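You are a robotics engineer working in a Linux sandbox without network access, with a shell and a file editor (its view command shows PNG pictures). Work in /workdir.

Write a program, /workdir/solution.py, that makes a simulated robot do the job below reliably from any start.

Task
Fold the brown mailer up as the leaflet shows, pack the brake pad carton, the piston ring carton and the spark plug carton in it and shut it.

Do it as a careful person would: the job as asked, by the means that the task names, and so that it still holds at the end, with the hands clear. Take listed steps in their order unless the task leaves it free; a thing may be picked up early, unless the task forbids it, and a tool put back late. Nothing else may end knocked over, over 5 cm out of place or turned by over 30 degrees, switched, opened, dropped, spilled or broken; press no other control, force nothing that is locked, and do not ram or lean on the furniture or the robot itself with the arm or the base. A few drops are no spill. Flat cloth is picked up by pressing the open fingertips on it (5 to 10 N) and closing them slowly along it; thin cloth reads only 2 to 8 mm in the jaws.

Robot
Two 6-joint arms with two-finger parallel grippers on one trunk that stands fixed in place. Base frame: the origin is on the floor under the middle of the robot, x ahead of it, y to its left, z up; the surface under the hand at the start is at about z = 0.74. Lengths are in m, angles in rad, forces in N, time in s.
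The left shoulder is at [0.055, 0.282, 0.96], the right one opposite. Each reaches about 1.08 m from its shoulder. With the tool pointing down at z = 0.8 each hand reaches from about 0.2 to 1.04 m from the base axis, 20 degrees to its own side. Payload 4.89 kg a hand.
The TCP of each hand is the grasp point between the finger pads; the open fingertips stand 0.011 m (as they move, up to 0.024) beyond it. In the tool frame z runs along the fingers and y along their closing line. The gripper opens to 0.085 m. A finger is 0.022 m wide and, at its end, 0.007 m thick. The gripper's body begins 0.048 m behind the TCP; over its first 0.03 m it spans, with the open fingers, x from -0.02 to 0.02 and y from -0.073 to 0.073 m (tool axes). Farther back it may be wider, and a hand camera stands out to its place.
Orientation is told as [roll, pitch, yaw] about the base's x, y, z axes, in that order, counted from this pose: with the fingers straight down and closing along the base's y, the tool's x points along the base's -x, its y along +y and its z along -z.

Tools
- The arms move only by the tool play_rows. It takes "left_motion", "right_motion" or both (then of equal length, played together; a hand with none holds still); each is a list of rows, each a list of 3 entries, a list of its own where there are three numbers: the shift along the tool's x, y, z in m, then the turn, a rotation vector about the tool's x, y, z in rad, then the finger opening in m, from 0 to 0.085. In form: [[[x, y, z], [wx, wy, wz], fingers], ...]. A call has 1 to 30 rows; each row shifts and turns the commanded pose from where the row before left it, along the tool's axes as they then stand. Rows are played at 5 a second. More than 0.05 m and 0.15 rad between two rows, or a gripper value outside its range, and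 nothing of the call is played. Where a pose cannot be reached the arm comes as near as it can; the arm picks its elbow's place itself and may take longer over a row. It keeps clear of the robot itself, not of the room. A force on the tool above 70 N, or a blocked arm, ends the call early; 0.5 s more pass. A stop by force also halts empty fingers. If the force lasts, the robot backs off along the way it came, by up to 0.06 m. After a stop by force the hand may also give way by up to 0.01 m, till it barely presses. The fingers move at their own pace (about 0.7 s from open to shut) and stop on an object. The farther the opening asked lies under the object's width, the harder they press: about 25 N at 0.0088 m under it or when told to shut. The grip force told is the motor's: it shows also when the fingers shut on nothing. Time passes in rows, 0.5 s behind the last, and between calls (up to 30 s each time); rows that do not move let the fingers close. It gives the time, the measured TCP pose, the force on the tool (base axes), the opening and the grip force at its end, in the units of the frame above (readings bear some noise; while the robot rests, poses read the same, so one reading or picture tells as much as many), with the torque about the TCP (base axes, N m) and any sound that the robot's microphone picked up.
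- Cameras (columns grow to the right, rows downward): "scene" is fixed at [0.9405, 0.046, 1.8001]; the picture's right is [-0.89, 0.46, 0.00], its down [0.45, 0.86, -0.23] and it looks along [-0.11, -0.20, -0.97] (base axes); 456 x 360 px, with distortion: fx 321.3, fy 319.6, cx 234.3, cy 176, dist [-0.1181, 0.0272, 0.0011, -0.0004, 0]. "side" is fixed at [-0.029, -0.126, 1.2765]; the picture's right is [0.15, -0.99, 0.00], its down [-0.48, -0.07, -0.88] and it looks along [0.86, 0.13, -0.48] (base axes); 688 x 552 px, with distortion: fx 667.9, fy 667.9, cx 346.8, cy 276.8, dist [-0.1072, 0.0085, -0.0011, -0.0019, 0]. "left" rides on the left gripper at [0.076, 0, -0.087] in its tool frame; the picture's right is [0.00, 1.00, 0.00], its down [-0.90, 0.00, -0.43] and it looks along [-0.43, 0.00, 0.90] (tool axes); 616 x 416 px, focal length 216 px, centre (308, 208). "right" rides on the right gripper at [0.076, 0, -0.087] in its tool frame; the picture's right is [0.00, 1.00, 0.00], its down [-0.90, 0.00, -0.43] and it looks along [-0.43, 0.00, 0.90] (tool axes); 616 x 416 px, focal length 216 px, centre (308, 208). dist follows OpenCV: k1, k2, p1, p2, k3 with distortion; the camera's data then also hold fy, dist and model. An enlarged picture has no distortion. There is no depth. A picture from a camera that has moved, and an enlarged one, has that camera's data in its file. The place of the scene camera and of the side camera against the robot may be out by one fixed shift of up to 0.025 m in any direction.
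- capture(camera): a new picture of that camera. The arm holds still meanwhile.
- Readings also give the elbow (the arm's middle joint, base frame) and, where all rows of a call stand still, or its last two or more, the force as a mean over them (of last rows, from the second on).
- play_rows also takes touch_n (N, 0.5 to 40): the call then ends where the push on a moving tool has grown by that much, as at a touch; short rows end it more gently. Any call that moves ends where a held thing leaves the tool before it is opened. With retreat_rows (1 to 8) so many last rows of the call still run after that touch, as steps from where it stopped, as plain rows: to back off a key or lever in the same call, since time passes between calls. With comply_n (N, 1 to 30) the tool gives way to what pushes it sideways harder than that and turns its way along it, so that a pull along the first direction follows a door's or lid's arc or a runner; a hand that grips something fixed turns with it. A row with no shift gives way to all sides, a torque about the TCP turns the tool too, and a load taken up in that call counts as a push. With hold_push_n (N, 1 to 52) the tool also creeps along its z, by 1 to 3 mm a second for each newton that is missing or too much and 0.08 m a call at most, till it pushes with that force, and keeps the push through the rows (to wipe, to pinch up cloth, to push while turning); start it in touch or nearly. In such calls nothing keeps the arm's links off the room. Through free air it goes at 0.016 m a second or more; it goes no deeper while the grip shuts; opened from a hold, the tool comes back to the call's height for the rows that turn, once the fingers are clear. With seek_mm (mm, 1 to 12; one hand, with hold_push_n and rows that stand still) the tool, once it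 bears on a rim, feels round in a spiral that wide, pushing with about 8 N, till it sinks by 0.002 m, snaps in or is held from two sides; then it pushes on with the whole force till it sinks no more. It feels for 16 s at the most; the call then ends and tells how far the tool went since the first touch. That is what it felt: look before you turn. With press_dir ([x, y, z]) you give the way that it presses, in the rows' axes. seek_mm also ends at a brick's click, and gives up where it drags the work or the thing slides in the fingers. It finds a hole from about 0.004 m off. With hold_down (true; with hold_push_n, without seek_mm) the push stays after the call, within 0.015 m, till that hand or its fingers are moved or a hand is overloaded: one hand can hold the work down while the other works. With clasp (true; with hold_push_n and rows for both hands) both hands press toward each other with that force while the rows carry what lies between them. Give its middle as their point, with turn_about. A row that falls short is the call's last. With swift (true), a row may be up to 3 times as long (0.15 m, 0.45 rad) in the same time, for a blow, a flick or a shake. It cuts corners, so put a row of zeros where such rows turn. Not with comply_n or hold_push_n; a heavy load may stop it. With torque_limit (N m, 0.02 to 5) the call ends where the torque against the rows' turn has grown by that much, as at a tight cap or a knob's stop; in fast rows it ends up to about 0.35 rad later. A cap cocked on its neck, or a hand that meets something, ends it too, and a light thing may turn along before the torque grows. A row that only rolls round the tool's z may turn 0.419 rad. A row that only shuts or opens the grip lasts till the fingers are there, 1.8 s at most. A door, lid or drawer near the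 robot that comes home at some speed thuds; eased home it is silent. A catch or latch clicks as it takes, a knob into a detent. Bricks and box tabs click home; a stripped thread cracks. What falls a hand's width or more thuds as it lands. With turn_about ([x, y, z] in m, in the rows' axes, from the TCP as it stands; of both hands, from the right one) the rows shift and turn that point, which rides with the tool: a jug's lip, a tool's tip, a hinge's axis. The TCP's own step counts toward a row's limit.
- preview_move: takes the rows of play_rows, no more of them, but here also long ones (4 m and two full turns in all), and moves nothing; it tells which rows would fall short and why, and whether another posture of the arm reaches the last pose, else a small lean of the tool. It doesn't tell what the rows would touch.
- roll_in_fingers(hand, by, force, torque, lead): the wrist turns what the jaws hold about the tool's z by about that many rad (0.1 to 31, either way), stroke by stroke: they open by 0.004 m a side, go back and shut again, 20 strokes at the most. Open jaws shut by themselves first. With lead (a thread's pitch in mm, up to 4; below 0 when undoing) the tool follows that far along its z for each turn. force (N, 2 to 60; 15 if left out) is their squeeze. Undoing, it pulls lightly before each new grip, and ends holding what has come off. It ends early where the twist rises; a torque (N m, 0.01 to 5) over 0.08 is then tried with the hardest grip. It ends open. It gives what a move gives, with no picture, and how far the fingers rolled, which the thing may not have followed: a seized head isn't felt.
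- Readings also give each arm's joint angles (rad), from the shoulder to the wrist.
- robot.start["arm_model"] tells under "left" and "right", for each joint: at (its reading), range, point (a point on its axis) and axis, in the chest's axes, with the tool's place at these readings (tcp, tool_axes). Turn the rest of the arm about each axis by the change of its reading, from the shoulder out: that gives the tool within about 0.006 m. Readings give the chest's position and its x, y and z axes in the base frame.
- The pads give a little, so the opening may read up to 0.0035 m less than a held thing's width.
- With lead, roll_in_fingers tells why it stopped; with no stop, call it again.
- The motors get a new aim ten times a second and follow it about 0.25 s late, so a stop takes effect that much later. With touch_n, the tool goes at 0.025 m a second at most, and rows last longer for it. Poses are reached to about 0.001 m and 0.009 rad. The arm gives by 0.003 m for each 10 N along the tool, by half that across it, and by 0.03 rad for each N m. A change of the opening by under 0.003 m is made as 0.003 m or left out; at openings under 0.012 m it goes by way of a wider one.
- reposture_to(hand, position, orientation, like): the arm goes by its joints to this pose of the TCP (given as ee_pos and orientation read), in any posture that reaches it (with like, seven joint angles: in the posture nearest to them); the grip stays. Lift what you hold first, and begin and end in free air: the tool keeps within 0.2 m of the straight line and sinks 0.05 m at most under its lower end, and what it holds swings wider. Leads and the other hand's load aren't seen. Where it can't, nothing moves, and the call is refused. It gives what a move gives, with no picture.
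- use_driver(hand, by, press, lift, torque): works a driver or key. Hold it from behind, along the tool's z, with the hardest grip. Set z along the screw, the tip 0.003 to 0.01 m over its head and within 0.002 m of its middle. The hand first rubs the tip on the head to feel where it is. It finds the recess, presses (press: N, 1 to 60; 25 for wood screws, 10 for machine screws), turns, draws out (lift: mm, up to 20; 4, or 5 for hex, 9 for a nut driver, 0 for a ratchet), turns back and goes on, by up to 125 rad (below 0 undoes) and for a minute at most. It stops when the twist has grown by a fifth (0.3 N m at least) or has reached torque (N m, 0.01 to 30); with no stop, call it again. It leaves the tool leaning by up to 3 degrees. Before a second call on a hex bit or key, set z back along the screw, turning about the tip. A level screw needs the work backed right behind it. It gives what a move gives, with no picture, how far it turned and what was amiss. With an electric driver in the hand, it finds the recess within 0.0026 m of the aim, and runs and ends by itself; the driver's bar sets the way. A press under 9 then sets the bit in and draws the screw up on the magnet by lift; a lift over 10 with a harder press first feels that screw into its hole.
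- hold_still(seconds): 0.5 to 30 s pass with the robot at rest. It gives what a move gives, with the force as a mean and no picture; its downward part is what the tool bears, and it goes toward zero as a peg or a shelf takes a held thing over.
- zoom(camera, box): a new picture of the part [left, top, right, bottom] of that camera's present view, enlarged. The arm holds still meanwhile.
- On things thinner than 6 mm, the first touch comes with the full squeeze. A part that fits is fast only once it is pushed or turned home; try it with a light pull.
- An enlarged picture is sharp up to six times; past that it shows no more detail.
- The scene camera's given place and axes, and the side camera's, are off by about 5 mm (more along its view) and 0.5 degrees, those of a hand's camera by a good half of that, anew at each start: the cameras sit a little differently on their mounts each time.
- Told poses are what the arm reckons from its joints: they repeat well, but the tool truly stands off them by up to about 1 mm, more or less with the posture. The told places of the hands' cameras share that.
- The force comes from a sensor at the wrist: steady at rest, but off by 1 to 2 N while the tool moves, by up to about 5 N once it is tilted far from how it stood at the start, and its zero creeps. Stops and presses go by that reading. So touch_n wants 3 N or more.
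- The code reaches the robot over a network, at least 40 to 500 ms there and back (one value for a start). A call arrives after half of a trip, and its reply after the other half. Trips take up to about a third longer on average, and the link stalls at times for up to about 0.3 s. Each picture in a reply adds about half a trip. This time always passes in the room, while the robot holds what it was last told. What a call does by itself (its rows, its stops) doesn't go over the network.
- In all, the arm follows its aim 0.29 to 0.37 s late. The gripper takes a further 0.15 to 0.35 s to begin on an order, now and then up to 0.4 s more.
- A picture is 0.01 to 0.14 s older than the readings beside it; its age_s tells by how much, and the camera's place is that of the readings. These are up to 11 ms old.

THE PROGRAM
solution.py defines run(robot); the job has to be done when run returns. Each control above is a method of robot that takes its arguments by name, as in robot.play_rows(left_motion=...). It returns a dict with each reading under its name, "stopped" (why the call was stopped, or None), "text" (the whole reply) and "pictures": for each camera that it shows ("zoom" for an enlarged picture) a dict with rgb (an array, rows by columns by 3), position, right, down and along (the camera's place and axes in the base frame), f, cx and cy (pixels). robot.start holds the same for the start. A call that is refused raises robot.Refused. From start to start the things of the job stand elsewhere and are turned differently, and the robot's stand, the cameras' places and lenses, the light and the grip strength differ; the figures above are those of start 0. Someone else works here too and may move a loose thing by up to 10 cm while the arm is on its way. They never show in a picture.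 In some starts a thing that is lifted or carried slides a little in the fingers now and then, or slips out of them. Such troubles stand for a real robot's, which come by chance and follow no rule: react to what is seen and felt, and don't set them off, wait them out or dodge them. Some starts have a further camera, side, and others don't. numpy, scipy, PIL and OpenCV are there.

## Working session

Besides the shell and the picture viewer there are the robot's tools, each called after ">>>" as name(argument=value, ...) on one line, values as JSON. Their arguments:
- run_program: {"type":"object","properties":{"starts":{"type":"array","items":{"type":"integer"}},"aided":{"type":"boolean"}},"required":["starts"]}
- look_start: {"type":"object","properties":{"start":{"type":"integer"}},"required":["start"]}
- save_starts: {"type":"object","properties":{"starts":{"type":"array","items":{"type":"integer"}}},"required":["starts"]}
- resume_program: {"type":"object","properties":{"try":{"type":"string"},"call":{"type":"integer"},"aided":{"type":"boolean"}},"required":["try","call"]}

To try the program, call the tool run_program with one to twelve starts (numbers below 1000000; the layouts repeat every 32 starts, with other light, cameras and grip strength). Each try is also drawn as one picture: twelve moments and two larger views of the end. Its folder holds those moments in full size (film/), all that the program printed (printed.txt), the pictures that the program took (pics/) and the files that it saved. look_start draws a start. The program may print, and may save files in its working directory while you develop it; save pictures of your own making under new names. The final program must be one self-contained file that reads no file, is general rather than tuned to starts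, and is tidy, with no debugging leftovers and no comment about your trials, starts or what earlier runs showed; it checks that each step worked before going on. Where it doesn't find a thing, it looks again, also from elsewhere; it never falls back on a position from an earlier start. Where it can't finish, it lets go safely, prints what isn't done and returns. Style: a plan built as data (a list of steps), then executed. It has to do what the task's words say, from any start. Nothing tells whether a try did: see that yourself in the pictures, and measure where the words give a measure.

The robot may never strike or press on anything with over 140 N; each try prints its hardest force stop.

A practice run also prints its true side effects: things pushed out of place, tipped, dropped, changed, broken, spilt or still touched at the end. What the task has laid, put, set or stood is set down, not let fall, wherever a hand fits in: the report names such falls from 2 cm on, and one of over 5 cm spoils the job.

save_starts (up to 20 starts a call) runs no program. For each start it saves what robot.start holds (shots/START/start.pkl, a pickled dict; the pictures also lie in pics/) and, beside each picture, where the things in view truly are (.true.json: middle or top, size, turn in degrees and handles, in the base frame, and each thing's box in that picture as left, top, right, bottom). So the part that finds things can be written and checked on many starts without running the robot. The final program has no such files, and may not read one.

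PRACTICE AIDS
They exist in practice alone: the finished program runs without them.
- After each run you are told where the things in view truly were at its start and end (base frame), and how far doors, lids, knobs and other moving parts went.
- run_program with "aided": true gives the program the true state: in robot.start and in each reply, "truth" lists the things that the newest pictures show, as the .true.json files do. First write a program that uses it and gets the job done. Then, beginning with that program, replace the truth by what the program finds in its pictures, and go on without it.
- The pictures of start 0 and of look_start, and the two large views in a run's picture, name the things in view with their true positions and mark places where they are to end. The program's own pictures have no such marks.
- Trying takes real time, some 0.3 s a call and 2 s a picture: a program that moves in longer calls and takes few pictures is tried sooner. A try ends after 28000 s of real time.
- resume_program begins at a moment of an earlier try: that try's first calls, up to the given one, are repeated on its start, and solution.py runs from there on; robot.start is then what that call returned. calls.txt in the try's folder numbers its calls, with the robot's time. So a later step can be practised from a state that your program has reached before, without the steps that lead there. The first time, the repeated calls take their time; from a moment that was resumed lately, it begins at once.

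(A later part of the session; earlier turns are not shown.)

>>> run_program(starts=[3088,3089,3090,3091,3094,3095,3097,3098,3101,3103,3073,3075])

```text
start 3088: the program ran to its end; ended at 602 s after 287 calls; force stops 0; side effects: none; picture: runs/075_start3088/film.png
truly, at the start (base frame, m): brown mailer middle [0.701, -0.097, 0.741], turned -33.0 degrees; brake pad carton middle [0.627, 0.173, 0.751], turned 79.0 degrees; brown mailer inside top [0.703, -0.094, 0.743], turned -33.0 degrees; piston ring carton middle [0.677, 0.268, 0.749], turned -39.0 degrees; spark plug carton middle [0.931, -0.331, 0.752], turned -61.0 degrees; brown mailer front wall middle [0.654, -0.168, 0.741], turned to 0.0 degrees (shut 90.0, open 0.0); brown mailer left front ear middle [0.553, -0.101, 0.741], turned to -0.0 degrees (shut 90.0, open 0.0); brown mailer right front ear middle [0.755, -0.234, 0.741], turned to -0.0 degrees (shut 90.0, open 0.0); brown mailer left outer wall middle [0.596, -0.028, 0.741], turned to -0.0 degrees (shut 90.0, open 0.0); brown mailer left wall top middle [0.571, -0.012, 0.741], turned to 0.0 degrees (shut 90.0, open 0.0); brown mailer left lid wing middle [0.706, 0.104, 0.741], turned to 0.0 degrees (shut 90.0, open 0.0); brown mailer left inner wall middle [0.547, 0.005, 0.741], turned to 0.0 degrees (shut 90.0, open 0.0); brown mailer right outer wall middle [0.805, -0.166, 0.741], turned to -0.0 degrees (shut 90.0, open 0.0); brown mailer left back ear middle [0.646, 0.04, 0.741], turned to 0.0 degrees (shut 90.0, open 0.0); brown mailer right wall top middle [0.83, -0.182, 0.741], turned to 0.0 degrees (shut 90.0, open 0.0); brown mailer back wall middle [0.748, -0.025, 0.741], turned to -0.0 degrees (shut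 90.0, open 0.0)
truly, at the end (base frame, m): brown mailer middle [0.628, -0.099, 0.741], turned -54.0 degrees; brake pad carton middle [0.599, -0.056, 0.754], turned -144.0 degrees; brown mailer inside top [0.632, -0.097, 0.743], turned -54.0 degrees; piston ring carton middle [0.66, -0.135, 0.752], turned 37.0 degrees; spark plug carton middle [0.626, -0.091, 0.755], turned -143.0 degrees; brown mailer right wall top middle [0.685, -0.176, 0.794], turned to 93.2 degrees (shut 90.0, open 0.0); brown mailer left wall top middle [0.572, -0.022, 0.794], turned to 91.1 degrees (shut 90.0, open 0.0); brown mailer right back ear middle [0.711, -0.156, 0.766], turned to 89.5 degrees (shut 90.0, open 0.0); brown mailer left back ear middle [0.598, -0.003, 0.766], turned to 89.5 degrees (shut 90.0, open 0.0); brown mailer right outer wall middle [0.687, -0.178, 0.768], turned to 89.5 degrees (shut 90.0, open 0.0); brown mailer left outer wall middle [0.57, -0.02, 0.768], turned to 89.5 degrees (shut 90.0, open 0.0); brown mailer right inner wall middle [0.682, -0.172, 0.768], turned to 86.0 degrees (shut 90.0, open 0.0); brown mailer right lid wing middle [0.679, -0.169, 0.773], turned to 90.7 degrees (shut 90.0, open 0.0); brown mailer left inner wall middle [0.574, -0.025, 0.768], turned to 88.1 degrees (shut 90.0, open 0.0); brown mailer left lid wing middle [0.576, -0.029, 0.773], turned to 90.7 degrees (shut 90.0, open 0.0); brown mailer right front ear middle [0.658, -0.195, 0.767], turned to 89.5 degrees (shut 90.0, open 0.0)
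truly, parts that move: brown mailer front wall turns from 90 (shut) to 0 (open) degrees: 0 at the start, -2.9 to 135.2 on the way, 89.1 at the end; brown mailer left front ear turns from 90 (shut) to 0 (open) degrees: -0 at the start, -1.7 to 172 on the way, 89.5 at the end; brown mailer right front ear turns from 90 (shut) to 0 (open) degrees: -0 at the start, -1.7 to 163.4 on the way, 89.5 at the end; brown mailer left outer wall turns from 90 (shut) to 0 (open) degrees: -0 at the start, -0 to 90.5 on the way, 89.5 at the end; brown mailer left wall top turns from 90 (shut) to 0 (open) degrees: 0 at the start, 0 to 98 on the way, 91.1 at the end; brown mailer left lid wing turns from 90 (shut) to 0 (open) degrees: 0 at the start, 0 to 172 on the way, 90.7 at the end; brown mailer left inner wall turns from 90 (shut) to 0 (open) degrees: 0 at the start, 0 to 108.3 on the way, 88.1 at the end; brown mailer right outer wall turns from 90 (shut) to 0 (open) degrees: -0 at the start, -0 to 90.5 on the way, 89.5 at the end
The mailer is folded, packed and shut.

start 3089: the program ran to its end; ended at 528 s after 261 calls; force stops 0; side effects: none; picture: runs/075_start3089/film.png
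truly, at the start (base frame, m): brown mailer middle [0.723, -0.031, 0.741], turned -60.0 degrees; brake pad carton middle [0.573, 0.202, 0.751], turned 34.0 degrees; brown mailer inside top [0.726, -0.029, 0.743], turned -60.0 degrees; piston ring carton middle [0.697, 0.23, 0.749], turned 75.0 degrees; spark plug carton middle [1.019, -0.336, 0.752], turned -136.0 degrees; brown mailer left inner wall middle [0.631, 0.129, 0.741], turned to 0.0 degrees (shut 90.0, open 0.0); brown mailer left wall top middle [0.646, 0.103, 0.741], turned to 0.0 degrees (shut 90.0, open 0.0); brown mailer left outer wall middle [0.661, 0.077, 0.741], turned to -0.0 degrees (shut 90.0, open 0.0); brown mailer left back ear middle [0.736, 0.116, 0.741], turned to 0.0 degrees (shut 90.0, open 0.0); brown mailer left front ear middle [0.59, 0.032, 0.741], turned to -0.0 degrees (shut 90.0, open 0.0); brown mailer right front ear middle [0.71, -0.178, 0.741], turned to -0.0 degrees (shut 90.0, open 0.0); brown mailer left lid wing middle [0.818, 0.146, 0.741], turned to 0.0 degrees (shut 90.0, open 0.0); brown mailer right inner wall middle [0.815, -0.191, 0.741], turned to 0.0 degrees (shut 90.0, open 0.0); brown mailer right wall top middle [0.8, -0.165, 0.741], turned to 0.0 degrees (shut 90.0, open 0.0); brown mailer right outer wall middle [0.785, -0.14, 0.741], turned to -0.0 degrees (shut 90.0, open 0.0); brown mailer back wall middle [0.797, 0.011, 0.741], turned to -0.0 degrees (shut 90.0, open 0.0)
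truly, at the end (base frame, m): brown mailer middle [0.603, -0.077, 0.741], turned -48.0 degrees; brake pad carton middle [0.571, -0.038, 0.754], turned 41.0 degrees; brown mailer inside top [0.606, -0.074, 0.743], turned -48.0 degrees; piston ring carton middle [0.639, -0.111, 0.752], turned 133.0 degrees; spark plug carton middle [0.606, -0.073, 0.755], turned -138.0 degrees; brown mailer left wall top middle [0.54, -0.006, 0.794], turned to 91.2 degrees (shut 90.0, open 0.0); brown mailer right wall top middle [0.666, -0.148, 0.794], turned to 93.8 degrees (shut 90.0, open 0.0); brown mailer left back ear middle [0.564, 0.016, 0.766], turned to 89.5 degrees (shut 90.0, open 0.0); brown mailer right back ear middle [0.69, -0.126, 0.766], turned to 89.5 degrees (shut 90.0, open 0.0); brown mailer left outer wall middle [0.538, -0.003, 0.768], turned to 89.5 degrees (shut 90.0, open 0.0); brown mailer right outer wall middle [0.668, -0.151, 0.768], turned to 89.5 degrees (shut 90.0, open 0.0); brown mailer left inner wall middle [0.542, -0.008, 0.768], turned to 88.0 degrees (shut 90.0, open 0.0); brown mailer left lid wing middle [0.545, -0.012, 0.773], turned to 90.4 degrees (shut 90.0, open 0.0); brown mailer right inner wall middle [0.664, -0.145, 0.768], turned to 85.4 degrees (shut 90.0, open 0.0); brown mailer right lid wing middle [0.66, -0.142, 0.773], turned to 90.0 degrees (shut 90.0, open 0.0); brown mailer right front ear middle [0.641, -0.17, 0.767], turned to 89.5 degrees (shut 90.0, open 0.0)
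truly, parts that move: brown mailer left inner wall turns from 90 (shut) to 0 (open) degrees: 0 at the start, 0 to 107.8 on the way, 88 at the end; brown mailer left wall top turns from 90 (shut) to 0 (open) degrees: 0 at the start, 0 to 97.9 on the way, 91.2 at the end; brown mailer left outer wall turns from 90 (shut) to 0 (open) degrees: -0 at the start, -0.1 to 90.5 on the way, 89.5 at the end; brown mailer left back ear turns from 90 (shut) to 0 (open) degrees: 0 at the start, -61.3 to 162.2 on the way, 89.5 at the end; brown mailer left front ear turns from 90 (shut) to 0 (open) degrees: -0 at the start, -2.1 to 172 on the way, 89.5 at the end; brown mailer right front ear turns from 90 (shut) to 0 (open) degrees: -0 at the start, -2.1 to 163.8 on the way, 89.5 at the end; brown mailer left lid wing turns from 90 (shut) to 0 (open) degrees: 0 at the start, 0 to 172 on the way, 90.4 at the end; brown mailer right inner wall turns from 90 (shut) to 0 (open) degrees: 0 at the start, 0 to 108.5 on the way, 85.4 at the end
The mailer is folded, packed and shut.

start 3090: the program ran to its end; ended at 569 s after 280 calls; force stops 0; side effects: none; picture: runs/075_start3090/film.png
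truly, at the start (base frame, m): brown mailer middle [0.706, 0.006, 0.741], turned -63.0 degrees; brake pad carton middle [0.686, 0.256, 0.751], turned 76.0 degrees; brown mailer inside top [0.71, 0.008, 0.743], turned -63.0 degrees; piston ring carton middle [0.462, 0.069, 0.749], turned -90.0 degrees; spark plug carton middle [0.822, -0.309, 0.752], turned -52.0 degrees; brown mailer right front ear middle [0.686, -0.14, 0.741], turned to -0.0 degrees (shut 90.0, open 0.0); brown mailer right inner wall middle [0.79, -0.158, 0.741], turned to 0.0 degrees (shut 90.0, open 0.0); brown mailer right wall top middle [0.777, -0.132, 0.741], turned to 0.0 degrees (shut 90.0, open 0.0); brown mailer right outer wall middle [0.763, -0.105, 0.741], turned to -0.0 degrees (shut 90.0, open 0.0); brown mailer left lid wing middle [0.81, 0.179, 0.741], turned to 0.0 degrees (shut 90.0, open 0.0); brown mailer left inner wall middle [0.622, 0.17, 0.741], turned to 0.0 degrees (shut 90.0, open 0.0); brown mailer left back ear middle [0.726, 0.152, 0.741], turned to 0.0 degrees (shut 90.0, open 0.0); brown mailer front wall middle [0.63, -0.033, 0.741], turned to 0.0 degrees (shut 90.0, open 0.0); brown mailer left wall top middle [0.636, 0.144, 0.741], turned to 0.0 degrees (shut 90.0, open 0.0); brown mailer right back ear middle [0.836, -0.063, 0.741], turned to 0.0 degrees (shut 90.0, open 0.0); brown mailer left outer wall middle [0.649, 0.117, 0.741], turned to -0.0 degrees (shut 90.0, open 0.0)
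truly, at the end (base frame, m): brown mailer middle [0.6, -0.078, 0.741], turned -46.0 degrees; brake pad carton middle [0.564, -0.036, 0.754], turned -137.0 degrees; brown mailer inside top [0.603, -0.076, 0.743], turned -46.0 degrees; piston ring carton middle [0.638, -0.111, 0.752], turned 45.0 degrees; spark plug carton middle [0.599, -0.077, 0.755], turned -136.0 degrees; brown mailer right wall top middle [0.666, -0.147, 0.794], turned to 92.6 degrees (shut 90.0, open 0.0); brown mailer left wall top middle [0.534, -0.01, 0.794], turned to 91.6 degrees (shut 90.0, open 0.0); brown mailer right back ear middle [0.689, -0.124, 0.766], turned to 89.5 degrees (shut 90.0, open 0.0); brown mailer left back ear middle [0.557, 0.013, 0.766], turned to 89.5 degrees (shut 90.0, open 0.0); brown mailer right outer wall middle [0.668, -0.149, 0.768], turned to 89.5 degrees (shut 90.0, open 0.0); brown mailer left outer wall middle [0.531, -0.008, 0.768], turned to 89.5 degrees (shut 90.0, open 0.0); brown mailer right inner wall middle [0.663, -0.144, 0.768], turned to 86.7 degrees (shut 90.0, open 0.0); brown mailer right lid wing middle [0.66, -0.141, 0.773], turned to 90.1 degrees (shut 90.0, open 0.0); brown mailer left inner wall middle [0.536, -0.013, 0.768], turned to 87.6 degrees (shut 90.0, open 0.0); brown mailer left lid wing middle [0.539, -0.016, 0.773], turned to 90.2 degrees (shut 90.0, open 0.0); brown mailer right front ear middle [0.642, -0.17, 0.767], turned to 89.5 degrees (shut 90.0, open 0.0)
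truly, parts that move: brown mailer right front ear turns from 90 (shut) to 0 (open) degrees: -0 at the start, -0.9 to 166.1 on the way, 89.5 at the end; brown mailer right inner wall turns from 90 (shut) to 0 (open) degrees: 0 at the start, 0 to 107.2 on the way, 86.7 at the end; brown mailer right wall top turns from 90 (shut) to 0 (open) degrees: 0 at the start, -0.7 to 98.8 on the way, 92.6 at the end; brown mailer right outer wall turns from 90 (shut) to 0 (open) degrees: -0 at the start, -0.1 to 90.5 on the way, 89.5 at the end; brown mailer left lid wing turns from 90 (shut) to 0 (open) degrees: 0 at the start, 0 to 172 on the way, 90.2 at the end; brown mailer left inner wall turns from 90 (shut) to 0 (open) degrees: 0 at the start, 0 to 108.8 on the way, 87.6 at the end; brown mailer left back ear turns from 90 (shut) to 0 (open) degrees: 0 at the start, -70.5 to 162.7 on the way, 89.5 at the end; brown mailer front wall turns from 90 (shut) to 0 (open) degrees: 0 at the start, -3.2 to 134.6 on the way, 89.1 at the end
The mailer is folded, packed and shut.

start 3091: the program ran to its end; ended at 579 s after 251 calls; force stops 0; side effects: none; picture: runs/075_start3091/film.png
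truly, at the start (base frame, m): brown mailer middle [0.636, -0.119, 0.741], turned -60.0 degrees; brake pad carton middle [0.674, 0.156, 0.751], turned -73.0 degrees; brown mailer inside top [0.639, -0.117, 0.743], turned -60.0 degrees; piston ring carton middle [0.535, 0.149, 0.749], turned -15.0 degrees; spark plug carton middle [0.851, -0.279, 0.752], turned 121.0 degrees; brown mailer right front ear middle [0.624, -0.265, 0.741], turned to -0.0 degrees (shut 90.0, open 0.0); brown mailer left inner wall middle [0.542, 0.04, 0.741], turned to 0.0 degrees (shut 90.0, open 0.0); brown mailer front wall middle [0.562, -0.162, 0.741], turned to 0.0 degrees (shut 90.0, open 0.0); brown mailer left wall top middle [0.557, 0.015, 0.741], turned to 0.0 degrees (shut 90.0, open 0.0); brown mailer right outer wall middle [0.699, -0.226, 0.741], turned to -0.0 degrees (shut 90.0, open 0.0); brown mailer right wall top middle [0.714, -0.252, 0.741], turned to 0.0 degrees (shut 90.0, open 0.0); brown mailer right inner wall middle [0.729, -0.277, 0.741], turned to 0.0 degrees (shut 90.0, open 0.0); brown mailer left back ear middle [0.647, 0.028, 0.741], turned to 0.0 degrees (shut 90.0, open 0.0); brown mailer left outer wall middle [0.572, -0.011, 0.741], turned to -0.0 degrees (shut 90.0, open 0.0); brown mailer left lid wing middle [0.729, 0.06, 0.741], turned to 0.0 degrees (shut 90.0, open 0.0); brown mailer left front ear middle [0.502, -0.057, 0.741], turned to -0.0 degrees (shut 90.0, open 0.0)
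truly, at the end (base frame, m): brown mailer middle [0.585, -0.204, 0.741], turned -49.0 degrees; brake pad carton middle [0.554, -0.165, 0.754], turned 39.0 degrees; brown mailer inside top [0.588, -0.201, 0.743], turned -49.0 degrees; piston ring carton middle [0.62, -0.241, 0.752], turned -49.0 degrees; spark plug carton middle [0.587, -0.204, 0.755], turned 42.0 degrees; brown mailer left wall top middle [0.522, -0.132, 0.794], turned to 91.2 degrees (shut 90.0, open 0.0); brown mailer right wall top middle [0.648, -0.275, 0.794], turned to 91.3 degrees (shut 90.0, open 0.0); brown mailer left back ear middle [0.547, -0.111, 0.766], turned to 89.5 degrees (shut 90.0, open 0.0); brown mailer right back ear middle [0.672, -0.254, 0.766], turned to 89.5 degrees (shut 90.0, open 0.0); brown mailer left outer wall middle [0.52, -0.13, 0.768], turned to 89.5 degrees (shut 90.0, open 0.0); brown mailer right outer wall middle [0.65, -0.278, 0.768], turned to 89.5 degrees (shut 90.0, open 0.0); brown mailer left inner wall middle [0.525, -0.135, 0.768], turned to 88.0 degrees (shut 90.0, open 0.0); brown mailer left lid wing middle [0.527, -0.139, 0.773], turned to 91.0 degrees (shut 90.0, open 0.0); brown mailer right inner wall middle [0.645, -0.273, 0.768], turned to 87.9 degrees (shut 90.0, open 0.0); brown mailer right lid wing middle [0.642, -0.269, 0.773], turned to 91.3 degrees (shut 90.0, open 0.0); brown mailer left front ear middle [0.497, -0.154, 0.767], turned to 89.5 degrees (shut 90.0, open 0.0)
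truly, parts that move: brown mailer right front ear turns from 90 (shut) to 0 (open) degrees: -0 at the start, -1.8 to 161.7 on the way, 89.5 at the end; brown mailer left inner wall turns from 90 (shut) to 0 (open) degrees: 0 at the start, 0 to 108.1 on the way, 88 at the end; brown mailer front wall turns from 90 (shut) to 0 (open) degrees: 0 at the start, -2.9 to 135.2 on the way, 89.1 at the end; brown mailer left wall top turns from 90 (shut) to 0 (open) degrees: 0 at the start, 0 to 98.1 on the way, 91.2 at the end; brown mailer right outer wall turns from 90 (shut) to 0 (open) degrees: -0 at the start, -0 to 90.5 on the way, 89.5 at the end; brown mailer right wall top turns from 90 (shut) to 0 (open) degrees: 0 at the start, -0.6 to 99 on the way, 91.3 at the end; brown mailer right inner wall turns from 90 (shut) to 0 (open) degrees: 0 at the start, 0 to 110 on the way, 87.9 at the end; brown mailer left back ear turns from 90 (shut) to 0 (open) degrees: 0 at the start, -68.5 to 161.7 on the way, 89.5 at the end
The mailer is folded, packed and shut.

start 3094: the program ran to its end; ended at 567 s after 248 calls; force stops 0; side effects: none; picture: runs/075_start3094/film.png
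truly, at the start (base frame, m): brown mailer middle [0.679, -0.148, 0.741], turned -27.0 degrees; brake pad carton middle [0.477, 0.059, 0.751], turned -153.0 degrees; brown mailer inside top [0.681, -0.145, 0.743], turned -27.0 degrees; piston ring carton middle [0.642, 0.142, 0.749], turned -135.0 degrees; spark plug carton middle [0.945, -0.365, 0.752], turned -11.0 degrees; brown mailer left lid wing middle [0.661, 0.052, 0.741], turned to 0.0 degrees (shut 90.0, open 0.0); brown mailer left back ear middle [0.609, -0.019, 0.741], turned to 0.0 degrees (shut 90.0, open 0.0); brown mailer left inner wall middle [0.515, -0.066, 0.741], turned to 0.0 degrees (shut 90.0, open 0.0); brown mailer left wall top middle [0.541, -0.079, 0.741], turned to 0.0 degrees (shut 90.0, open 0.0); brown mailer left outer wall middle [0.567, -0.093, 0.741], turned to -0.0 degrees (shut 90.0, open 0.0); brown mailer front wall middle [0.641, -0.225, 0.741], turned to 0.0 degrees (shut 90.0, open 0.0); brown mailer right front ear middle [0.75, -0.278, 0.741], turned to -0.0 degrees (shut 90.0, open 0.0); brown mailer lid middle [0.755, 0.003, 0.741], turned to -0.0 degrees (shut 90.0, open 0.0); brown mailer tuck flap middle [0.791, 0.075, 0.741], turned to -0.0 degrees (shut 90.0, open 0.0); brown mailer back wall middle [0.718, -0.072, 0.741], turned to -0.0 degrees (shut 90.0, open 0.0); brown mailer left front ear middle [0.533, -0.17, 0.741], turned to -0.0 degrees (shut 90.0, open 0.0)
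truly, at the end (base frame, m): brown mailer middle [0.6, -0.22, 0.741], turned -49.0 degrees; brake pad carton middle [0.565, -0.177, 0.754], turned -139.0 degrees; brown mailer inside top [0.603, -0.217, 0.743], turned -49.0 degrees; piston ring carton middle [0.634, -0.256, 0.752], turned -49.0 degrees; spark plug carton middle [0.6, -0.218, 0.755], turned 42.0 degrees; brown mailer right wall top middle [0.663, -0.291, 0.794], turned to 93.1 degrees (shut 90.0, open 0.0); brown mailer left wall top middle [0.537, -0.149, 0.795], turned to 86.3 degrees (shut 90.0, open 0.0); brown mailer right back ear middle [0.687, -0.27, 0.766], turned to 89.5 degrees (shut 90.0, open 0.0); brown mailer left back ear middle [0.561, -0.127, 0.766], turned to 89.5 degrees (shut 90.0, open 0.0); brown mailer right outer wall middle [0.665, -0.294, 0.768], turned to 89.5 degrees (shut 90.0, open 0.0); brown mailer left outer wall middle [0.535, -0.146, 0.768], turned to 89.5 degrees (shut 90.0, open 0.0); brown mailer right inner wall middle [0.66, -0.288, 0.768], turned to 86.1 degrees (shut 90.0, open 0.0); brown mailer right lid wing middle [0.657, -0.285, 0.773], turned to 91.0 degrees (shut 90.0, open 0.0); brown mailer left inner wall middle [0.539, -0.151, 0.769], turned to 92.9 degrees (shut 90.0, open 0.0); brown mailer left lid wing middle [0.542, -0.155, 0.773], turned to 90.9 degrees (shut 90.0, open 0.0); brown mailer right front ear middle [0.638, -0.313, 0.767], turned to 89.5 degrees (shut 90.0, open 0.0)
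truly, parts that move: brown mailer left lid wing turns from 90 (shut) to 0 (open) degrees: 0 at the start, 0 to 172 on the way, 90.9 at the end; brown mailer left back ear turns from 90 (shut) to 0 (open) degrees: 0 at the start, -62.5 to 162.4 on the way, 89.5 at the end; brown mailer left inner wall turns from 90 (shut) to 0 (open) degrees: 0 at the start, 0 to 109 on the way, 92.9 at the end; brown mailer left wall top turns from 90 (shut) to 0 (open) degrees: 0 at the start, 0 to 98.4 on the way, 86.3 at the end; brown mailer left outer wall turns from 90 (shut) to 0 (open) degrees: -0 at the start, -0 to 90.5 on the way, 89.5 at the end; brown mailer front wall turns from 90 (shut) to 0 (open) degrees: 0 at the start, -3.1 to 135 on the way, 89.3 at the end; brown mailer right front ear turns from 90 (shut) to 0 (open) degrees: -0 at the start, -1.4 to 164.3 on the way, 89.5 at the end; brown mailer lid turns from 90 (shut) to 0 (open) degrees: -0 at the start, -7 to 91.2 on the way, 91.1 at the end
The mailer is folded, packed and shut.

start 3095: the program ran to its end; ended at 177 s after 91 calls; force stops 0; side effects: none; picture: runs/075_start3095/film.png
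truly, at the start (base frame, m): brown mailer middle [0.818, -0.208, 0.741], turned -10.0 degrees; brake pad carton middle [0.595, 0.133, 0.751], turned -74.0 degrees; brown mailer inside top [0.818, -0.204, 0.743], turned -10.0 degrees; piston ring carton middle [0.734, 0.152, 0.749], turned -159.0 degrees; spark plug carton middle [0.973, -0.41, 0.752], turned 27.0 degrees; brown mailer left front ear middle [0.685, -0.271, 0.741], turned to -0.0 degrees (shut 90.0, open 0.0); brown mailer left inner wall middle [0.636, -0.177, 0.741], turned to 0.0 degrees (shut 90.0, open 0.0); brown mailer left wall top middle [0.665, -0.182, 0.741], turned to 0.0 degrees (shut 90.0, open 0.0); brown mailer left outer wall middle [0.695, -0.187, 0.741], turned to -0.0 degrees (shut 90.0, open 0.0); brown mailer front wall middle [0.804, -0.292, 0.741], turned to 0.0 degrees (shut 90.0, open 0.0); brown mailer left back ear middle [0.713, -0.105, 0.741], turned to 0.0 degrees (shut 90.0, open 0.0); brown mailer left lid wing middle [0.741, -0.022, 0.741], turned to 0.0 degrees (shut 90.0, open 0.0); brown mailer back wall middle [0.832, -0.124, 0.741], turned to -0.0 degrees (shut 90.0, open 0.0); brown mailer right front ear middle [0.923, -0.311, 0.741], turned to -0.0 degrees (shut 90.0, open 0.0); brown mailer tuck flap middle [0.859, 0.038, 0.741], turned to -0.0 degrees (shut 90.0, open 0.0)
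truly, at the end (base frame, m): brown mailer middle [0.818, -0.208, 0.741], turned -10.0 degrees; brake pad carton middle [0.755, 0.284, 0.751], turned 45.0 degrees; brown mailer inside top [0.818, -0.204, 0.743], turned -10.0 degrees; piston ring carton middle [0.752, 0.159, 0.749], turned -146.0 degrees; spark plug carton middle [0.973, -0.41, 0.752], turned 27.0 degrees; brown mailer tuck flap middle [0.859, 0.038, 0.741], turned to -0.0 degrees (shut 90.0, open 0.0); brown mailer left lid wing middle [0.741, -0.022, 0.741], turned to 0.0 degrees (shut 90.0, open 0.0); brown mailer back wall middle [0.832, -0.124, 0.741], turned to -0.0 degrees (shut 90.0, open 0.0); brown mailer front wall middle [0.804, -0.292, 0.741], turned to 0.0 degrees (shut 90.0, open 0.0); brown mailer right outer wall middle [0.941, -0.229, 0.741], turned to -0.0 degrees (shut 90.0, open 0.0); brown mailer left outer wall middle [0.695, -0.187, 0.741], turned to -0.0 degrees (shut 90.0, open 0.0); brown mailer lid middle [0.846, -0.041, 0.741], turned to -0.0 degrees (shut 90.0, open 0.0); brown mailer right back ear middle [0.951, -0.145, 0.741], turned to 0.0 degrees (shut 90.0, open 0.0); brown mailer right front ear middle [0.923, -0.311, 0.741], turned to -0.0 degrees (shut 90.0, open 0.0); brown mailer left back ear middle [0.713, -0.105, 0.741], turned to 0.0 degrees (shut 90.0, open 0.0); brown mailer left front ear middle [0.685, -0.271, 0.741], turned to -0.0 degrees (shut 90.0, open 0.0)
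truly, parts that move: brown mailer left front ear turns from 90 (shut) to 0 (open) degrees: -0 at the start, -0 to -0 on the way, -0 at the end; brown mailer left inner wall turns from 90 (shut) to 0 (open) degrees: 0 at the start, 0 to 0 on the way, 0 at the end; brown mailer left wall top turns from 90 (shut) to 0 (open) degrees: 0 at the start, 0 to 0 on the way, 0 at the end; brown mailer left outer wall turns from 90 (shut) to 0 (open) degrees: -0 at the start, -0 to -0 on the way, -0 at the end; brown mailer front wall turns from 90 (shut) to 0 (open) degrees: 0 at the start, 0 to 0 on the way, 0 at the end; brown mailer left back ear turns from 90 (shut) to 0 (open) degrees: 0 at the start, 0 to 0 on the way, 0 at the end; brown mailer left lid wing turns from 90 (shut) to 0 (open) degrees: 0 at the start, 0 to 0 on the way, 0 at the end; brown mailer back wall turns from 90 (shut) to 0 (open) degrees: -0 at the start, -0 to -0 on the way, -0 at the end
Stopped: the piston ring carton is no longer where it was.
Not done: slide the mailer to the table's edge; raise the back wall; crease the back wall; raise the front wall; fold in the right ears; fold in the left ears; roll the left wall over and lock it; roll the right wall over and lock it; pack the piston ring carton; pack the brake pad carton; pack the spark plug carton; fold the lid's right wing; fold the lid's left wing; fold the tuck flap; shut the lid.

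start 3097: the program ran to its end; ended at 581 s after 294 calls; force stops 0; side effects: none; picture: runs/075_start3097/film.png
truly, at the start (base frame, m): brown mailer middle [0.729, -0.165, 0.741], turned -81.0 degrees; brake pad carton middle [0.552, 0.035, 0.751], turned -72.0 degrees; brown mailer inside top [0.733, -0.164, 0.743], turned -81.0 degrees; piston ring carton middle [0.673, 0.171, 0.749], turned -5.0 degrees; spark plug carton middle [0.93, -0.393, 0.752], turned 35.0 degrees; brown mailer left inner wall middle [0.699, 0.017, 0.741], turned to 0.0 degrees (shut 90.0, open 0.0); brown mailer left wall top middle [0.704, -0.012, 0.741], turned to 0.0 degrees (shut 90.0, open 0.0); brown mailer left outer wall middle [0.709, -0.042, 0.741], turned to -0.0 degrees (shut 90.0, open 0.0); brown mailer left front ear middle [0.626, -0.059, 0.741], turned to -0.0 degrees (shut 90.0, open 0.0); brown mailer left back ear middle [0.792, -0.032, 0.741], turned to 0.0 degrees (shut 90.0, open 0.0); brown mailer right front ear middle [0.665, -0.298, 0.741], turned to -0.0 degrees (shut 90.0, open 0.0); brown mailer right inner wall middle [0.758, -0.347, 0.741], turned to 0.0 degrees (shut 90.0, open 0.0); brown mailer right wall top middle [0.754, -0.318, 0.741], turned to 0.0 degrees (shut 90.0, open 0.0); brown mailer right outer wall middle [0.749, -0.288, 0.741], turned to -0.0 degrees (shut 90.0, open 0.0); brown mailer left lid wing middle [0.88, -0.033, 0.741], turned to 0.0 degrees (shut 90.0, open 0.0); brown mailer front wall middle [0.645, -0.179, 0.741], turned to 0.0 degrees (shut 90.0, open 0.0)
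truly, at the end (base frame, m): brown mailer middle [0.624, -0.175, 0.741], turned -48.0 degrees; brake pad carton middle [0.591, -0.133, 0.754], turned 41.0 degrees; brown mailer inside top [0.627, -0.172, 0.743], turned -48.0 degrees; piston ring carton middle [0.661, -0.212, 0.752], turned 42.0 degrees; spark plug carton middle [0.625, -0.175, 0.755], turned 42.0 degrees; brown mailer left wall top middle [0.561, -0.104, 0.795], turned to 90.2 degrees (shut 90.0, open 0.0); brown mailer right wall top middle [0.688, -0.246, 0.794], turned to 92.9 degrees (shut 90.0, open 0.0); brown mailer left back ear middle [0.585, -0.083, 0.766], turned to 89.5 degrees (shut 90.0, open 0.0); brown mailer right back ear middle [0.712, -0.224, 0.766], turned to 89.5 degrees (shut 90.0, open 0.0); brown mailer left outer wall middle [0.559, -0.102, 0.768], turned to 89.5 degrees (shut 90.0, open 0.0); brown mailer right outer wall middle [0.69, -0.249, 0.768], turned to 89.5 degrees (shut 90.0, open 0.0); brown mailer left inner wall middle [0.563, -0.107, 0.768], turned to 89.0 degrees (shut 90.0, open 0.0); brown mailer left lid wing middle [0.566, -0.11, 0.773], turned to 89.1 degrees (shut 90.0, open 0.0); brown mailer right inner wall middle [0.685, -0.243, 0.768], turned to 86.3 degrees (shut 90.0, open 0.0); brown mailer right lid wing middle [0.682, -0.24, 0.773], turned to 89.6 degrees (shut 90.0, open 0.0); brown mailer left front ear middle [0.536, -0.127, 0.767], turned to 89.5 degrees (shut 90.0, open 0.0)
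truly, parts that move: brown mailer left inner wall turns from 90 (shut) to 0 (open) degrees: 0 at the start, 0 to 108.4 on the way, 89 at the end; brown mailer left wall top turns from 90 (shut) to 0 (open) degrees: 0 at the start, 0 to 98.6 on the way, 90.2 at the end; brown mailer left outer wall turns from 90 (shut) to 0 (open) degrees: -0 at the start, -0 to 90.5 on the way, 89.5 at the end; brown mailer left front ear turns from 90 (shut) to 0 (open) degrees: -0 at the start, -1.4 to 172 on the way, 89.5 at the end; brown mailer left back ear turns from 90 (shut) to 0 (open) degrees: 0 at the start, -70.5 to 163.3 on the way, 89.5 at the end; brown mailer right front ear turns from 90 (shut) to 0 (open) degrees: -0 at the start, -1.5 to 164.8 on the way, 89.5 at the end; brown mailer right inner wall turns from 90 (shut) to 0 (open) degrees: 0 at the start, 0 to 109.6 on the way, 86.3 at the end; brown mailer right wall top turns from 90 (shut) to 0 (open) degrees: 0 at the start, -0.6 to 99.2 on the way, 92.9 at the end
The mailer is folded, packed and shut.

start 3098: the program ran to its end; ended at 640 s after 277 calls; force stops 0; side effects: none; picture: runs/075_start3098/film.png
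truly, at the start (base frame, m): brown mailer middle [0.694, -0.233, 0.741], turned -43.0 degrees; brake pad carton middle [0.694, 0.05, 0.751], turned -142.0 degrees; brown mailer inside top [0.696, -0.23, 0.743], turned -43.0 degrees; piston ring carton middle [0.574, 0.003, 0.749], turned 66.0 degrees; spark plug carton middle [0.941, -0.266, 0.752], turned 148.0 degrees; brown mailer front wall middle [0.635, -0.295, 0.741], turned to 0.0 degrees (shut 90.0, open 0.0); brown mailer right front ear middle [0.723, -0.377, 0.741], turned to -0.0 degrees (shut 90.0, open 0.0); brown mailer left front ear middle [0.548, -0.211, 0.741], turned to -0.0 degrees (shut 90.0, open 0.0); brown mailer left inner wall middle [0.56, -0.106, 0.741], turned to 0.0 degrees (shut 90.0, open 0.0); brown mailer left back ear middle [0.664, -0.089, 0.741], turned to 0.0 degrees (shut 90.0, open 0.0); brown mailer left wall top middle [0.581, -0.126, 0.741], turned to 0.0 degrees (shut 90.0, open 0.0); brown mailer left lid wing middle [0.734, -0.036, 0.741], turned to 0.0 degrees (shut 90.0, open 0.0); brown mailer right outer wall middle [0.784, -0.319, 0.741], turned to -0.0 degrees (shut 90.0, open 0.0); brown mailer left outer wall middle [0.603, -0.147, 0.741], turned to -0.0 degrees (shut 90.0, open 0.0); brown mailer right wall top middle [0.806, -0.34, 0.741], turned to 0.0 degrees (shut 90.0, open 0.0); brown mailer right inner wall middle [0.827, -0.36, 0.741], turned to 0.0 degrees (shut 90.0, open 0.0)
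truly, at the end (base frame, m): brown mailer middle [0.623, -0.244, 0.741], turned -43.0 degrees; brake pad carton middle [0.585, -0.209, 0.754], turned -133.0 degrees; brown mailer inside top [0.625, -0.241, 0.743], turned -43.0 degrees; piston ring carton middle [0.658, -0.278, 0.752], turned 137.0 degrees; spark plug carton middle [0.621, -0.24, 0.755], turned -133.0 degrees; brown mailer right wall top middle [0.692, -0.309, 0.794], turned to 93.3 degrees (shut 90.0, open 0.0); brown mailer left wall top middle [0.553, -0.178, 0.795], turned to 87.6 degrees (shut 90.0, open 0.0); brown mailer right back ear middle [0.714, -0.285, 0.766], turned to 89.5 degrees (shut 90.0, open 0.0); brown mailer left back ear middle [0.576, -0.155, 0.766], turned to 89.5 degrees (shut 90.0, open 0.0); brown mailer right outer wall middle [0.694, -0.311, 0.768], turned to 89.5 degrees (shut 90.0, open 0.0); brown mailer left outer wall middle [0.551, -0.176, 0.768], turned to 89.5 degrees (shut 90.0, open 0.0); brown mailer right inner wall middle [0.689, -0.306, 0.768], turned to 86.0 degrees (shut 90.0, open 0.0); brown mailer right lid wing middle [0.686, -0.304, 0.773], turned to 90.2 degrees (shut 90.0, open 0.0); brown mailer left inner wall middle [0.556, -0.181, 0.769], turned to 91.7 degrees (shut 90.0, open 0.0); brown mailer left lid wing middle [0.559, -0.185, 0.773], turned to 91.4 degrees (shut 90.0, open 0.0); brown mailer right front ear middle [0.669, -0.333, 0.767], turned to 89.5 degrees (shut 90.0, open 0.0)
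truly, parts that move: brown mailer front wall turns from 90 (shut) to 0 (open) degrees: 0 at the start, -3.2 to 135.1 on the way, 89.1 at the end; brown mailer right front ear turns from 90 (shut) to 0 (open) degrees: -0 at the start, -1.4 to 164.5 on the way, 89.5 at the end; brown mailer left front ear turns from 90 (shut) to 0 (open) degrees: -0 at the start, -1.4 to 172 on the way, 89.5 at the end; brown mailer left inner wall turns from 90 (shut) to 0 (open) degrees: 0 at the start, 0 to 108.5 on the way, 91.7 at the end; brown mailer left back ear turns from 90 (shut) to 0 (open) degrees: 0 at the start, -52.6 to 161.9 on the way, 89.5 at the end; brown mailer left wall top turns from 90 (shut) to 0 (open) degrees: 0 at the start, 0 to 98 on the way, 87.6 at the end; brown mailer left lid wing turns from 90 (shut) to 0 (open) degrees: 0 at the start, 0 to 172 on the way, 91.4 at the end; brown mailer right outer wall turns from 90 (shut) to 0 (open) degrees: -0 at the start, -0 to 90.5 on the way, 89.5 at the end
The mailer is folded, packed and shut.

start 3101: the program ran to its end; ended at 610 s after 263 calls; force stops 0; side effects: none; picture: runs/075_start3101/film.png
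truly, at the start (base frame, m): brown mailer middle [0.733, -0.147, 0.741], turned -60.0 degrees; brake pad carton middle [0.508, 0.083, 0.751], turned -73.0 degrees; brown mailer inside top [0.736, -0.145, 0.743], turned -60.0 degrees; piston ring carton middle [0.778, 0.113, 0.749], turned -75.0 degrees; spark plug carton middle [0.941, -0.324, 0.752], turned 34.0 degrees; brown mailer left inner wall middle [0.641, 0.012, 0.741], turned to 0.0 degrees (shut 90.0, open 0.0); brown mailer right front ear middle [0.72, -0.294, 0.741], turned to -0.0 degrees (shut 90.0, open 0.0); brown mailer left wall top middle [0.656, -0.013, 0.741], turned to 0.0 degrees (shut 90.0, open 0.0); brown mailer front wall middle [0.659, -0.19, 0.741], turned to 0.0 degrees (shut 90.0, open 0.0); brown mailer left outer wall middle [0.67, -0.039, 0.741], turned to -0.0 degrees (shut 90.0, open 0.0); brown mailer left back ear middle [0.746, -0.001, 0.741], turned to 0.0 degrees (shut 90.0, open 0.0); brown mailer right outer wall middle [0.795, -0.256, 0.741], turned to -0.0 degrees (shut 90.0, open 0.0); brown mailer right wall top middle [0.81, -0.282, 0.741], turned to 0.0 degrees (shut 90.0, open 0.0); brown mailer left front ear middle [0.599, -0.085, 0.741], turned to -0.0 degrees (shut 90.0, open 0.0); brown mailer right inner wall middle [0.825, -0.307, 0.741], turned to 0.0 degrees (shut 90.0, open 0.0); brown mailer left lid wing middle [0.828, 0.03, 0.741], turned to 0.0 degrees (shut 90.0, open 0.0)
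truly, at the end (base frame, m): brown mailer middle [0.62, -0.168, 0.741], turned -45.0 degrees; brake pad carton middle [0.583, -0.134, 0.754], turned 46.0 degrees; brown mailer inside top [0.623, -0.165, 0.743], turned -45.0 degrees; spark plug carton middle [0.618, -0.168, 0.755], turned 45.0 degrees; brown mailer right wall top middle [0.688, -0.235, 0.794], turned to 93.5 degrees (shut 90.0, open 0.0); brown mailer left wall top middle [0.553, -0.101, 0.794], turned to 91.2 degrees (shut 90.0, open 0.0); brown mailer left back ear middle [0.576, -0.078, 0.766], turned to 89.5 degrees (shut 90.0, open 0.0); brown mailer right back ear middle [0.711, -0.212, 0.766], turned to 89.5 degrees (shut 90.0, open 0.0); brown mailer right outer wall middle [0.69, -0.238, 0.768], turned to 89.5 degrees (shut 90.0, open 0.0); brown mailer left outer wall middle [0.55, -0.099, 0.768], turned to 89.5 degrees (shut 90.0, open 0.0); brown mailer right inner wall middle [0.685, -0.233, 0.768], turned to 85.7 degrees (shut 90.0, open 0.0); brown mailer right lid wing middle [0.681, -0.23, 0.773], turned to 90.3 degrees (shut 90.0, open 0.0); brown mailer left inner wall middle [0.555, -0.104, 0.768], turned to 88.1 degrees (shut 90.0, open 0.0); brown mailer left lid wing middle [0.558, -0.108, 0.773], turned to 91.2 degrees (shut 90.0, open 0.0); brown mailer right front ear middle [0.664, -0.259, 0.767], turned to 89.5 degrees (shut 90.0, open 0.0); brown mailer left front ear middle [0.529, -0.125, 0.767], turned to 89.5 degrees (shut 90.0, open 0.0)
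truly, parts that move: brown mailer left inner wall turns from 90 (shut) to 0 (open) degrees: 0 at the start, 0 to 108.7 on the way, 88.1 at the end; brown mailer right front ear turns from 90 (shut) to 0 (open) degrees: -0 at the start, -1.5 to 165.2 on the way, 89.5 at the end; brown mailer left wall top turns from 90 (shut) to 0 (open) degrees: 0 at the start, 0 to 98.2 on the way, 91.2 at the end; brown mailer front wall turns from 90 (shut) to 0 (open) degrees: 0 at the start, -3.3 to 135.1 on the way, 89.1 at the end; brown mailer left outer wall turns from 90 (shut) to 0 (open) degrees: -0 at the start, -0.1 to 90.5 on the way, 89.5 at the end; brown mailer left back ear turns from 90 (shut) to 0 (open) degrees: 0 at the start, -64.9 to 162.9 on the way, 89.5 at the end; brown mailer right outer wall turns from 90 (shut) to 0 (open) degrees: -0 at the start, -0 to 90.5 on the way, 89.5 at the end; brown mailer right wall top turns from 90 (shut) to 0 (open) degrees: 0 at the start, -0.7 to 99.1 on the way, 93.5 at the end
The mailer is folded, packed and shut.

start 3103: the program ran to its end; ended at 646 s after 265 calls; force stops 0; side effects: none; picture: runs/075_start3103/film.png
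truly, at the start (base frame, m): brown mailer middle [0.673, -0.134, 0.741], turned -46.0 degrees; brake pad carton middle [0.363, 0.081, 0.751], turned 166.0 degrees; brown mailer inside top [0.675, -0.131, 0.743], turned -46.0 degrees; piston ring carton middle [0.642, 0.108, 0.749], turned -123.0 degrees; spark plug carton middle [0.909, -0.231, 0.752], turned 84.0 degrees; brown mailer front wall middle [0.611, -0.193, 0.741], turned to 0.0 degrees (shut 90.0, open 0.0); brown mailer right front ear middle [0.696, -0.28, 0.741], turned to -0.0 degrees (shut 90.0, open 0.0); brown mailer left lid wing middle [0.722, 0.061, 0.741], turned to 0.0 degrees (shut 90.0, open 0.0); brown mailer left front ear middle [0.528, -0.106, 0.741], turned to -0.0 degrees (shut 90.0, open 0.0); brown mailer left back ear middle [0.649, 0.011, 0.741], turned to 0.0 degrees (shut 90.0, open 0.0); brown mailer left inner wall middle [0.545, -0.002, 0.741], turned to 0.0 degrees (shut 90.0, open 0.0); brown mailer right outer wall middle [0.759, -0.224, 0.741], turned to -0.0 degrees (shut 90.0, open 0.0); brown mailer right wall top middle [0.78, -0.246, 0.741], turned to 0.0 degrees (shut 90.0, open 0.0); brown mailer left wall top middle [0.565, -0.023, 0.741], turned to 0.0 degrees (shut 90.0, open 0.0); brown mailer right inner wall middle [0.8, -0.267, 0.741], turned to 0.0 degrees (shut 90.0, open 0.0); brown mailer left outer wall middle [0.586, -0.044, 0.741], turned to -0.0 degrees (shut 90.0, open 0.0)
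truly, at the end (base frame, m): brown mailer middle [0.608, -0.218, 0.741], turned -49.0 degrees; brake pad carton middle [0.577, -0.176, 0.754], turned -143.0 degrees; brown mailer inside top [0.611, -0.216, 0.743], turned -49.0 degrees; piston ring carton middle [0.645, -0.251, 0.752], turned -44.0 degrees; spark plug carton middle [0.609, -0.215, 0.755], turned 41.0 degrees; brown mailer left wall top middle [0.546, -0.146, 0.794], turned to 92.1 degrees (shut 90.0, open 0.0); brown mailer right wall top middle [0.671, -0.29, 0.794], turned to 93.4 degrees (shut 90.0, open 0.0); brown mailer left back ear middle [0.57, -0.125, 0.766], turned to 89.5 degrees (shut 90.0, open 0.0); brown mailer right back ear middle [0.695, -0.268, 0.766], turned to 89.5 degrees (shut 90.0, open 0.0); brown mailer left outer wall middle [0.544, -0.144, 0.768], turned to 89.5 degrees (shut 90.0, open 0.0); brown mailer right outer wall middle [0.673, -0.292, 0.768], turned to 89.5 degrees (shut 90.0, open 0.0); brown mailer left inner wall middle [0.548, -0.149, 0.768], turned to 87.1 degrees (shut 90.0, open 0.0); brown mailer left lid wing middle [0.551, -0.153, 0.773], turned to 91.1 degrees (shut 90.0, open 0.0); brown mailer right inner wall middle [0.669, -0.287, 0.768], turned to 85.8 degrees (shut 90.0, open 0.0); brown mailer right lid wing middle [0.665, -0.284, 0.773], turned to 91.4 degrees (shut 90.0, open 0.0); brown mailer left front ear middle [0.521, -0.168, 0.767], turned to 89.5 degrees (shut 90.0, open 0.0)
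truly, parts that move: brown mailer front wall turns from 90 (shut) to 0 (open) degrees: 0 at the start, -3 to 135 on the way, 89.2 at the end; brown mailer right front ear turns from 90 (shut) to 0 (open) degrees: -0 at the start, -1.4 to 164.5 on the way, 89.5 at the end; brown mailer left lid wing turns from 90 (shut) to 0 (open) degrees: 0 at the start, 0 to 172 on the way, 91.1 at the end; brown mailer left front ear turns from 90 (shut) to 0 (open) degrees: -0 at the start, -1.4 to 172 on the way, 89.5 at the end; brown mailer left back ear turns from 90 (shut) to 0 (open) degrees: 0 at the start, -65.8 to 163.8 on the way, 89.5 at the end; brown mailer left inner wall turns from 90 (shut) to 0 (open) degrees: 0 at the start, 0 to 108.4 on the way, 87.1 at the end; brown mailer right outer wall turns from 90 (shut) to 0 (open) degrees: -0 at the start, -0.1 to 90.5 on the way, 89.5 at the end; brown mailer right wall top turns from 90 (shut) to 0 (open) degrees: 0 at the start, -0.7 to 99 on the way, 93.4 at the end
The mailer is folded, packed and shut.

start 3073: the program ran to its end; ended at 588 s after 247 calls; force stops 0; side effects: none; picture: runs/075_start3073/film.png
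truly, at the start (base frame, m): brown mailer middle [0.68, -0.186, 0.741], turned -33.0 degrees; brake pad carton middle [0.608, 0.158, 0.751], turned 9.0 degrees; brown mailer inside top [0.682, -0.182, 0.743], turned -33.0 degrees; piston ring carton middle [0.839, 0.118, 0.749], turned 52.0 degrees; spark plug carton middle [0.993, -0.36, 0.752], turned -145.0 degrees; brown mailer front wall middle [0.633, -0.257, 0.741], turned to 0.0 degrees (shut 90.0, open 0.0); brown mailer left front ear middle [0.533, -0.19, 0.741], turned to -0.0 degrees (shut 90.0, open 0.0); brown mailer left lid wing middle [0.685, 0.016, 0.741], turned to 0.0 degrees (shut 90.0, open 0.0); brown mailer left back ear middle [0.625, -0.049, 0.741], turned to 0.0 degrees (shut 90.0, open 0.0); brown mailer left inner wall middle [0.526, -0.085, 0.741], turned to 0.0 degrees (shut 90.0, open 0.0); brown mailer right front ear middle [0.735, -0.323, 0.741], turned to -0.0 degrees (shut 90.0, open 0.0); brown mailer left wall top middle [0.55, -0.101, 0.741], turned to 0.0 degrees (shut 90.0, open 0.0); brown mailer left outer wall middle [0.575, -0.117, 0.741], turned to -0.0 degrees (shut 90.0, open 0.0); brown mailer right outer wall middle [0.784, -0.254, 0.741], turned to -0.0 degrees (shut 90.0, open 0.0); brown mailer lid middle [0.773, -0.044, 0.741], turned to -0.0 degrees (shut 90.0, open 0.0); brown mailer tuck flap middle [0.817, 0.023, 0.741], turned to -0.0 degrees (shut 90.0, open 0.0)
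truly, at the end (base frame, m): brown mailer middle [0.628, -0.17, 0.741], turned -47.0 degrees; brake pad carton middle [0.595, -0.131, 0.754], turned 43.0 degrees; brown mailer inside top [0.631, -0.167, 0.743], turned -47.0 degrees; piston ring carton middle [0.664, -0.203, 0.752], turned 43.0 degrees; spark plug carton middle [0.627, -0.167, 0.755], turned -137.0 degrees; brown mailer right wall top middle [0.693, -0.24, 0.794], turned to 93.2 degrees (shut 90.0, open 0.0); brown mailer left wall top middle [0.563, -0.1, 0.795], turned to 88.6 degrees (shut 90.0, open 0.0); brown mailer left back ear middle [0.587, -0.078, 0.766], turned to 89.5 degrees (shut 90.0, open 0.0); brown mailer right back ear middle [0.717, -0.218, 0.766], turned to 89.5 degrees (shut 90.0, open 0.0); brown mailer right outer wall middle [0.695, -0.242, 0.768], turned to 89.5 degrees (shut 90.0, open 0.0); brown mailer left outer wall middle [0.561, -0.098, 0.768], turned to 89.5 degrees (shut 90.0, open 0.0); brown mailer left inner wall middle [0.566, -0.103, 0.769], turned to 90.6 degrees (shut 90.0, open 0.0); brown mailer right inner wall middle [0.69, -0.237, 0.768], turned to 86.0 degrees (shut 90.0, open 0.0); brown mailer right lid wing middle [0.687, -0.234, 0.773], turned to 90.6 degrees (shut 90.0, open 0.0); brown mailer left lid wing middle [0.568, -0.107, 0.773], turned to 90.9 degrees (shut 90.0, open 0.0); brown mailer right front ear middle [0.668, -0.262, 0.767], turned to 89.5 degrees (shut 90.0, open 0.0)
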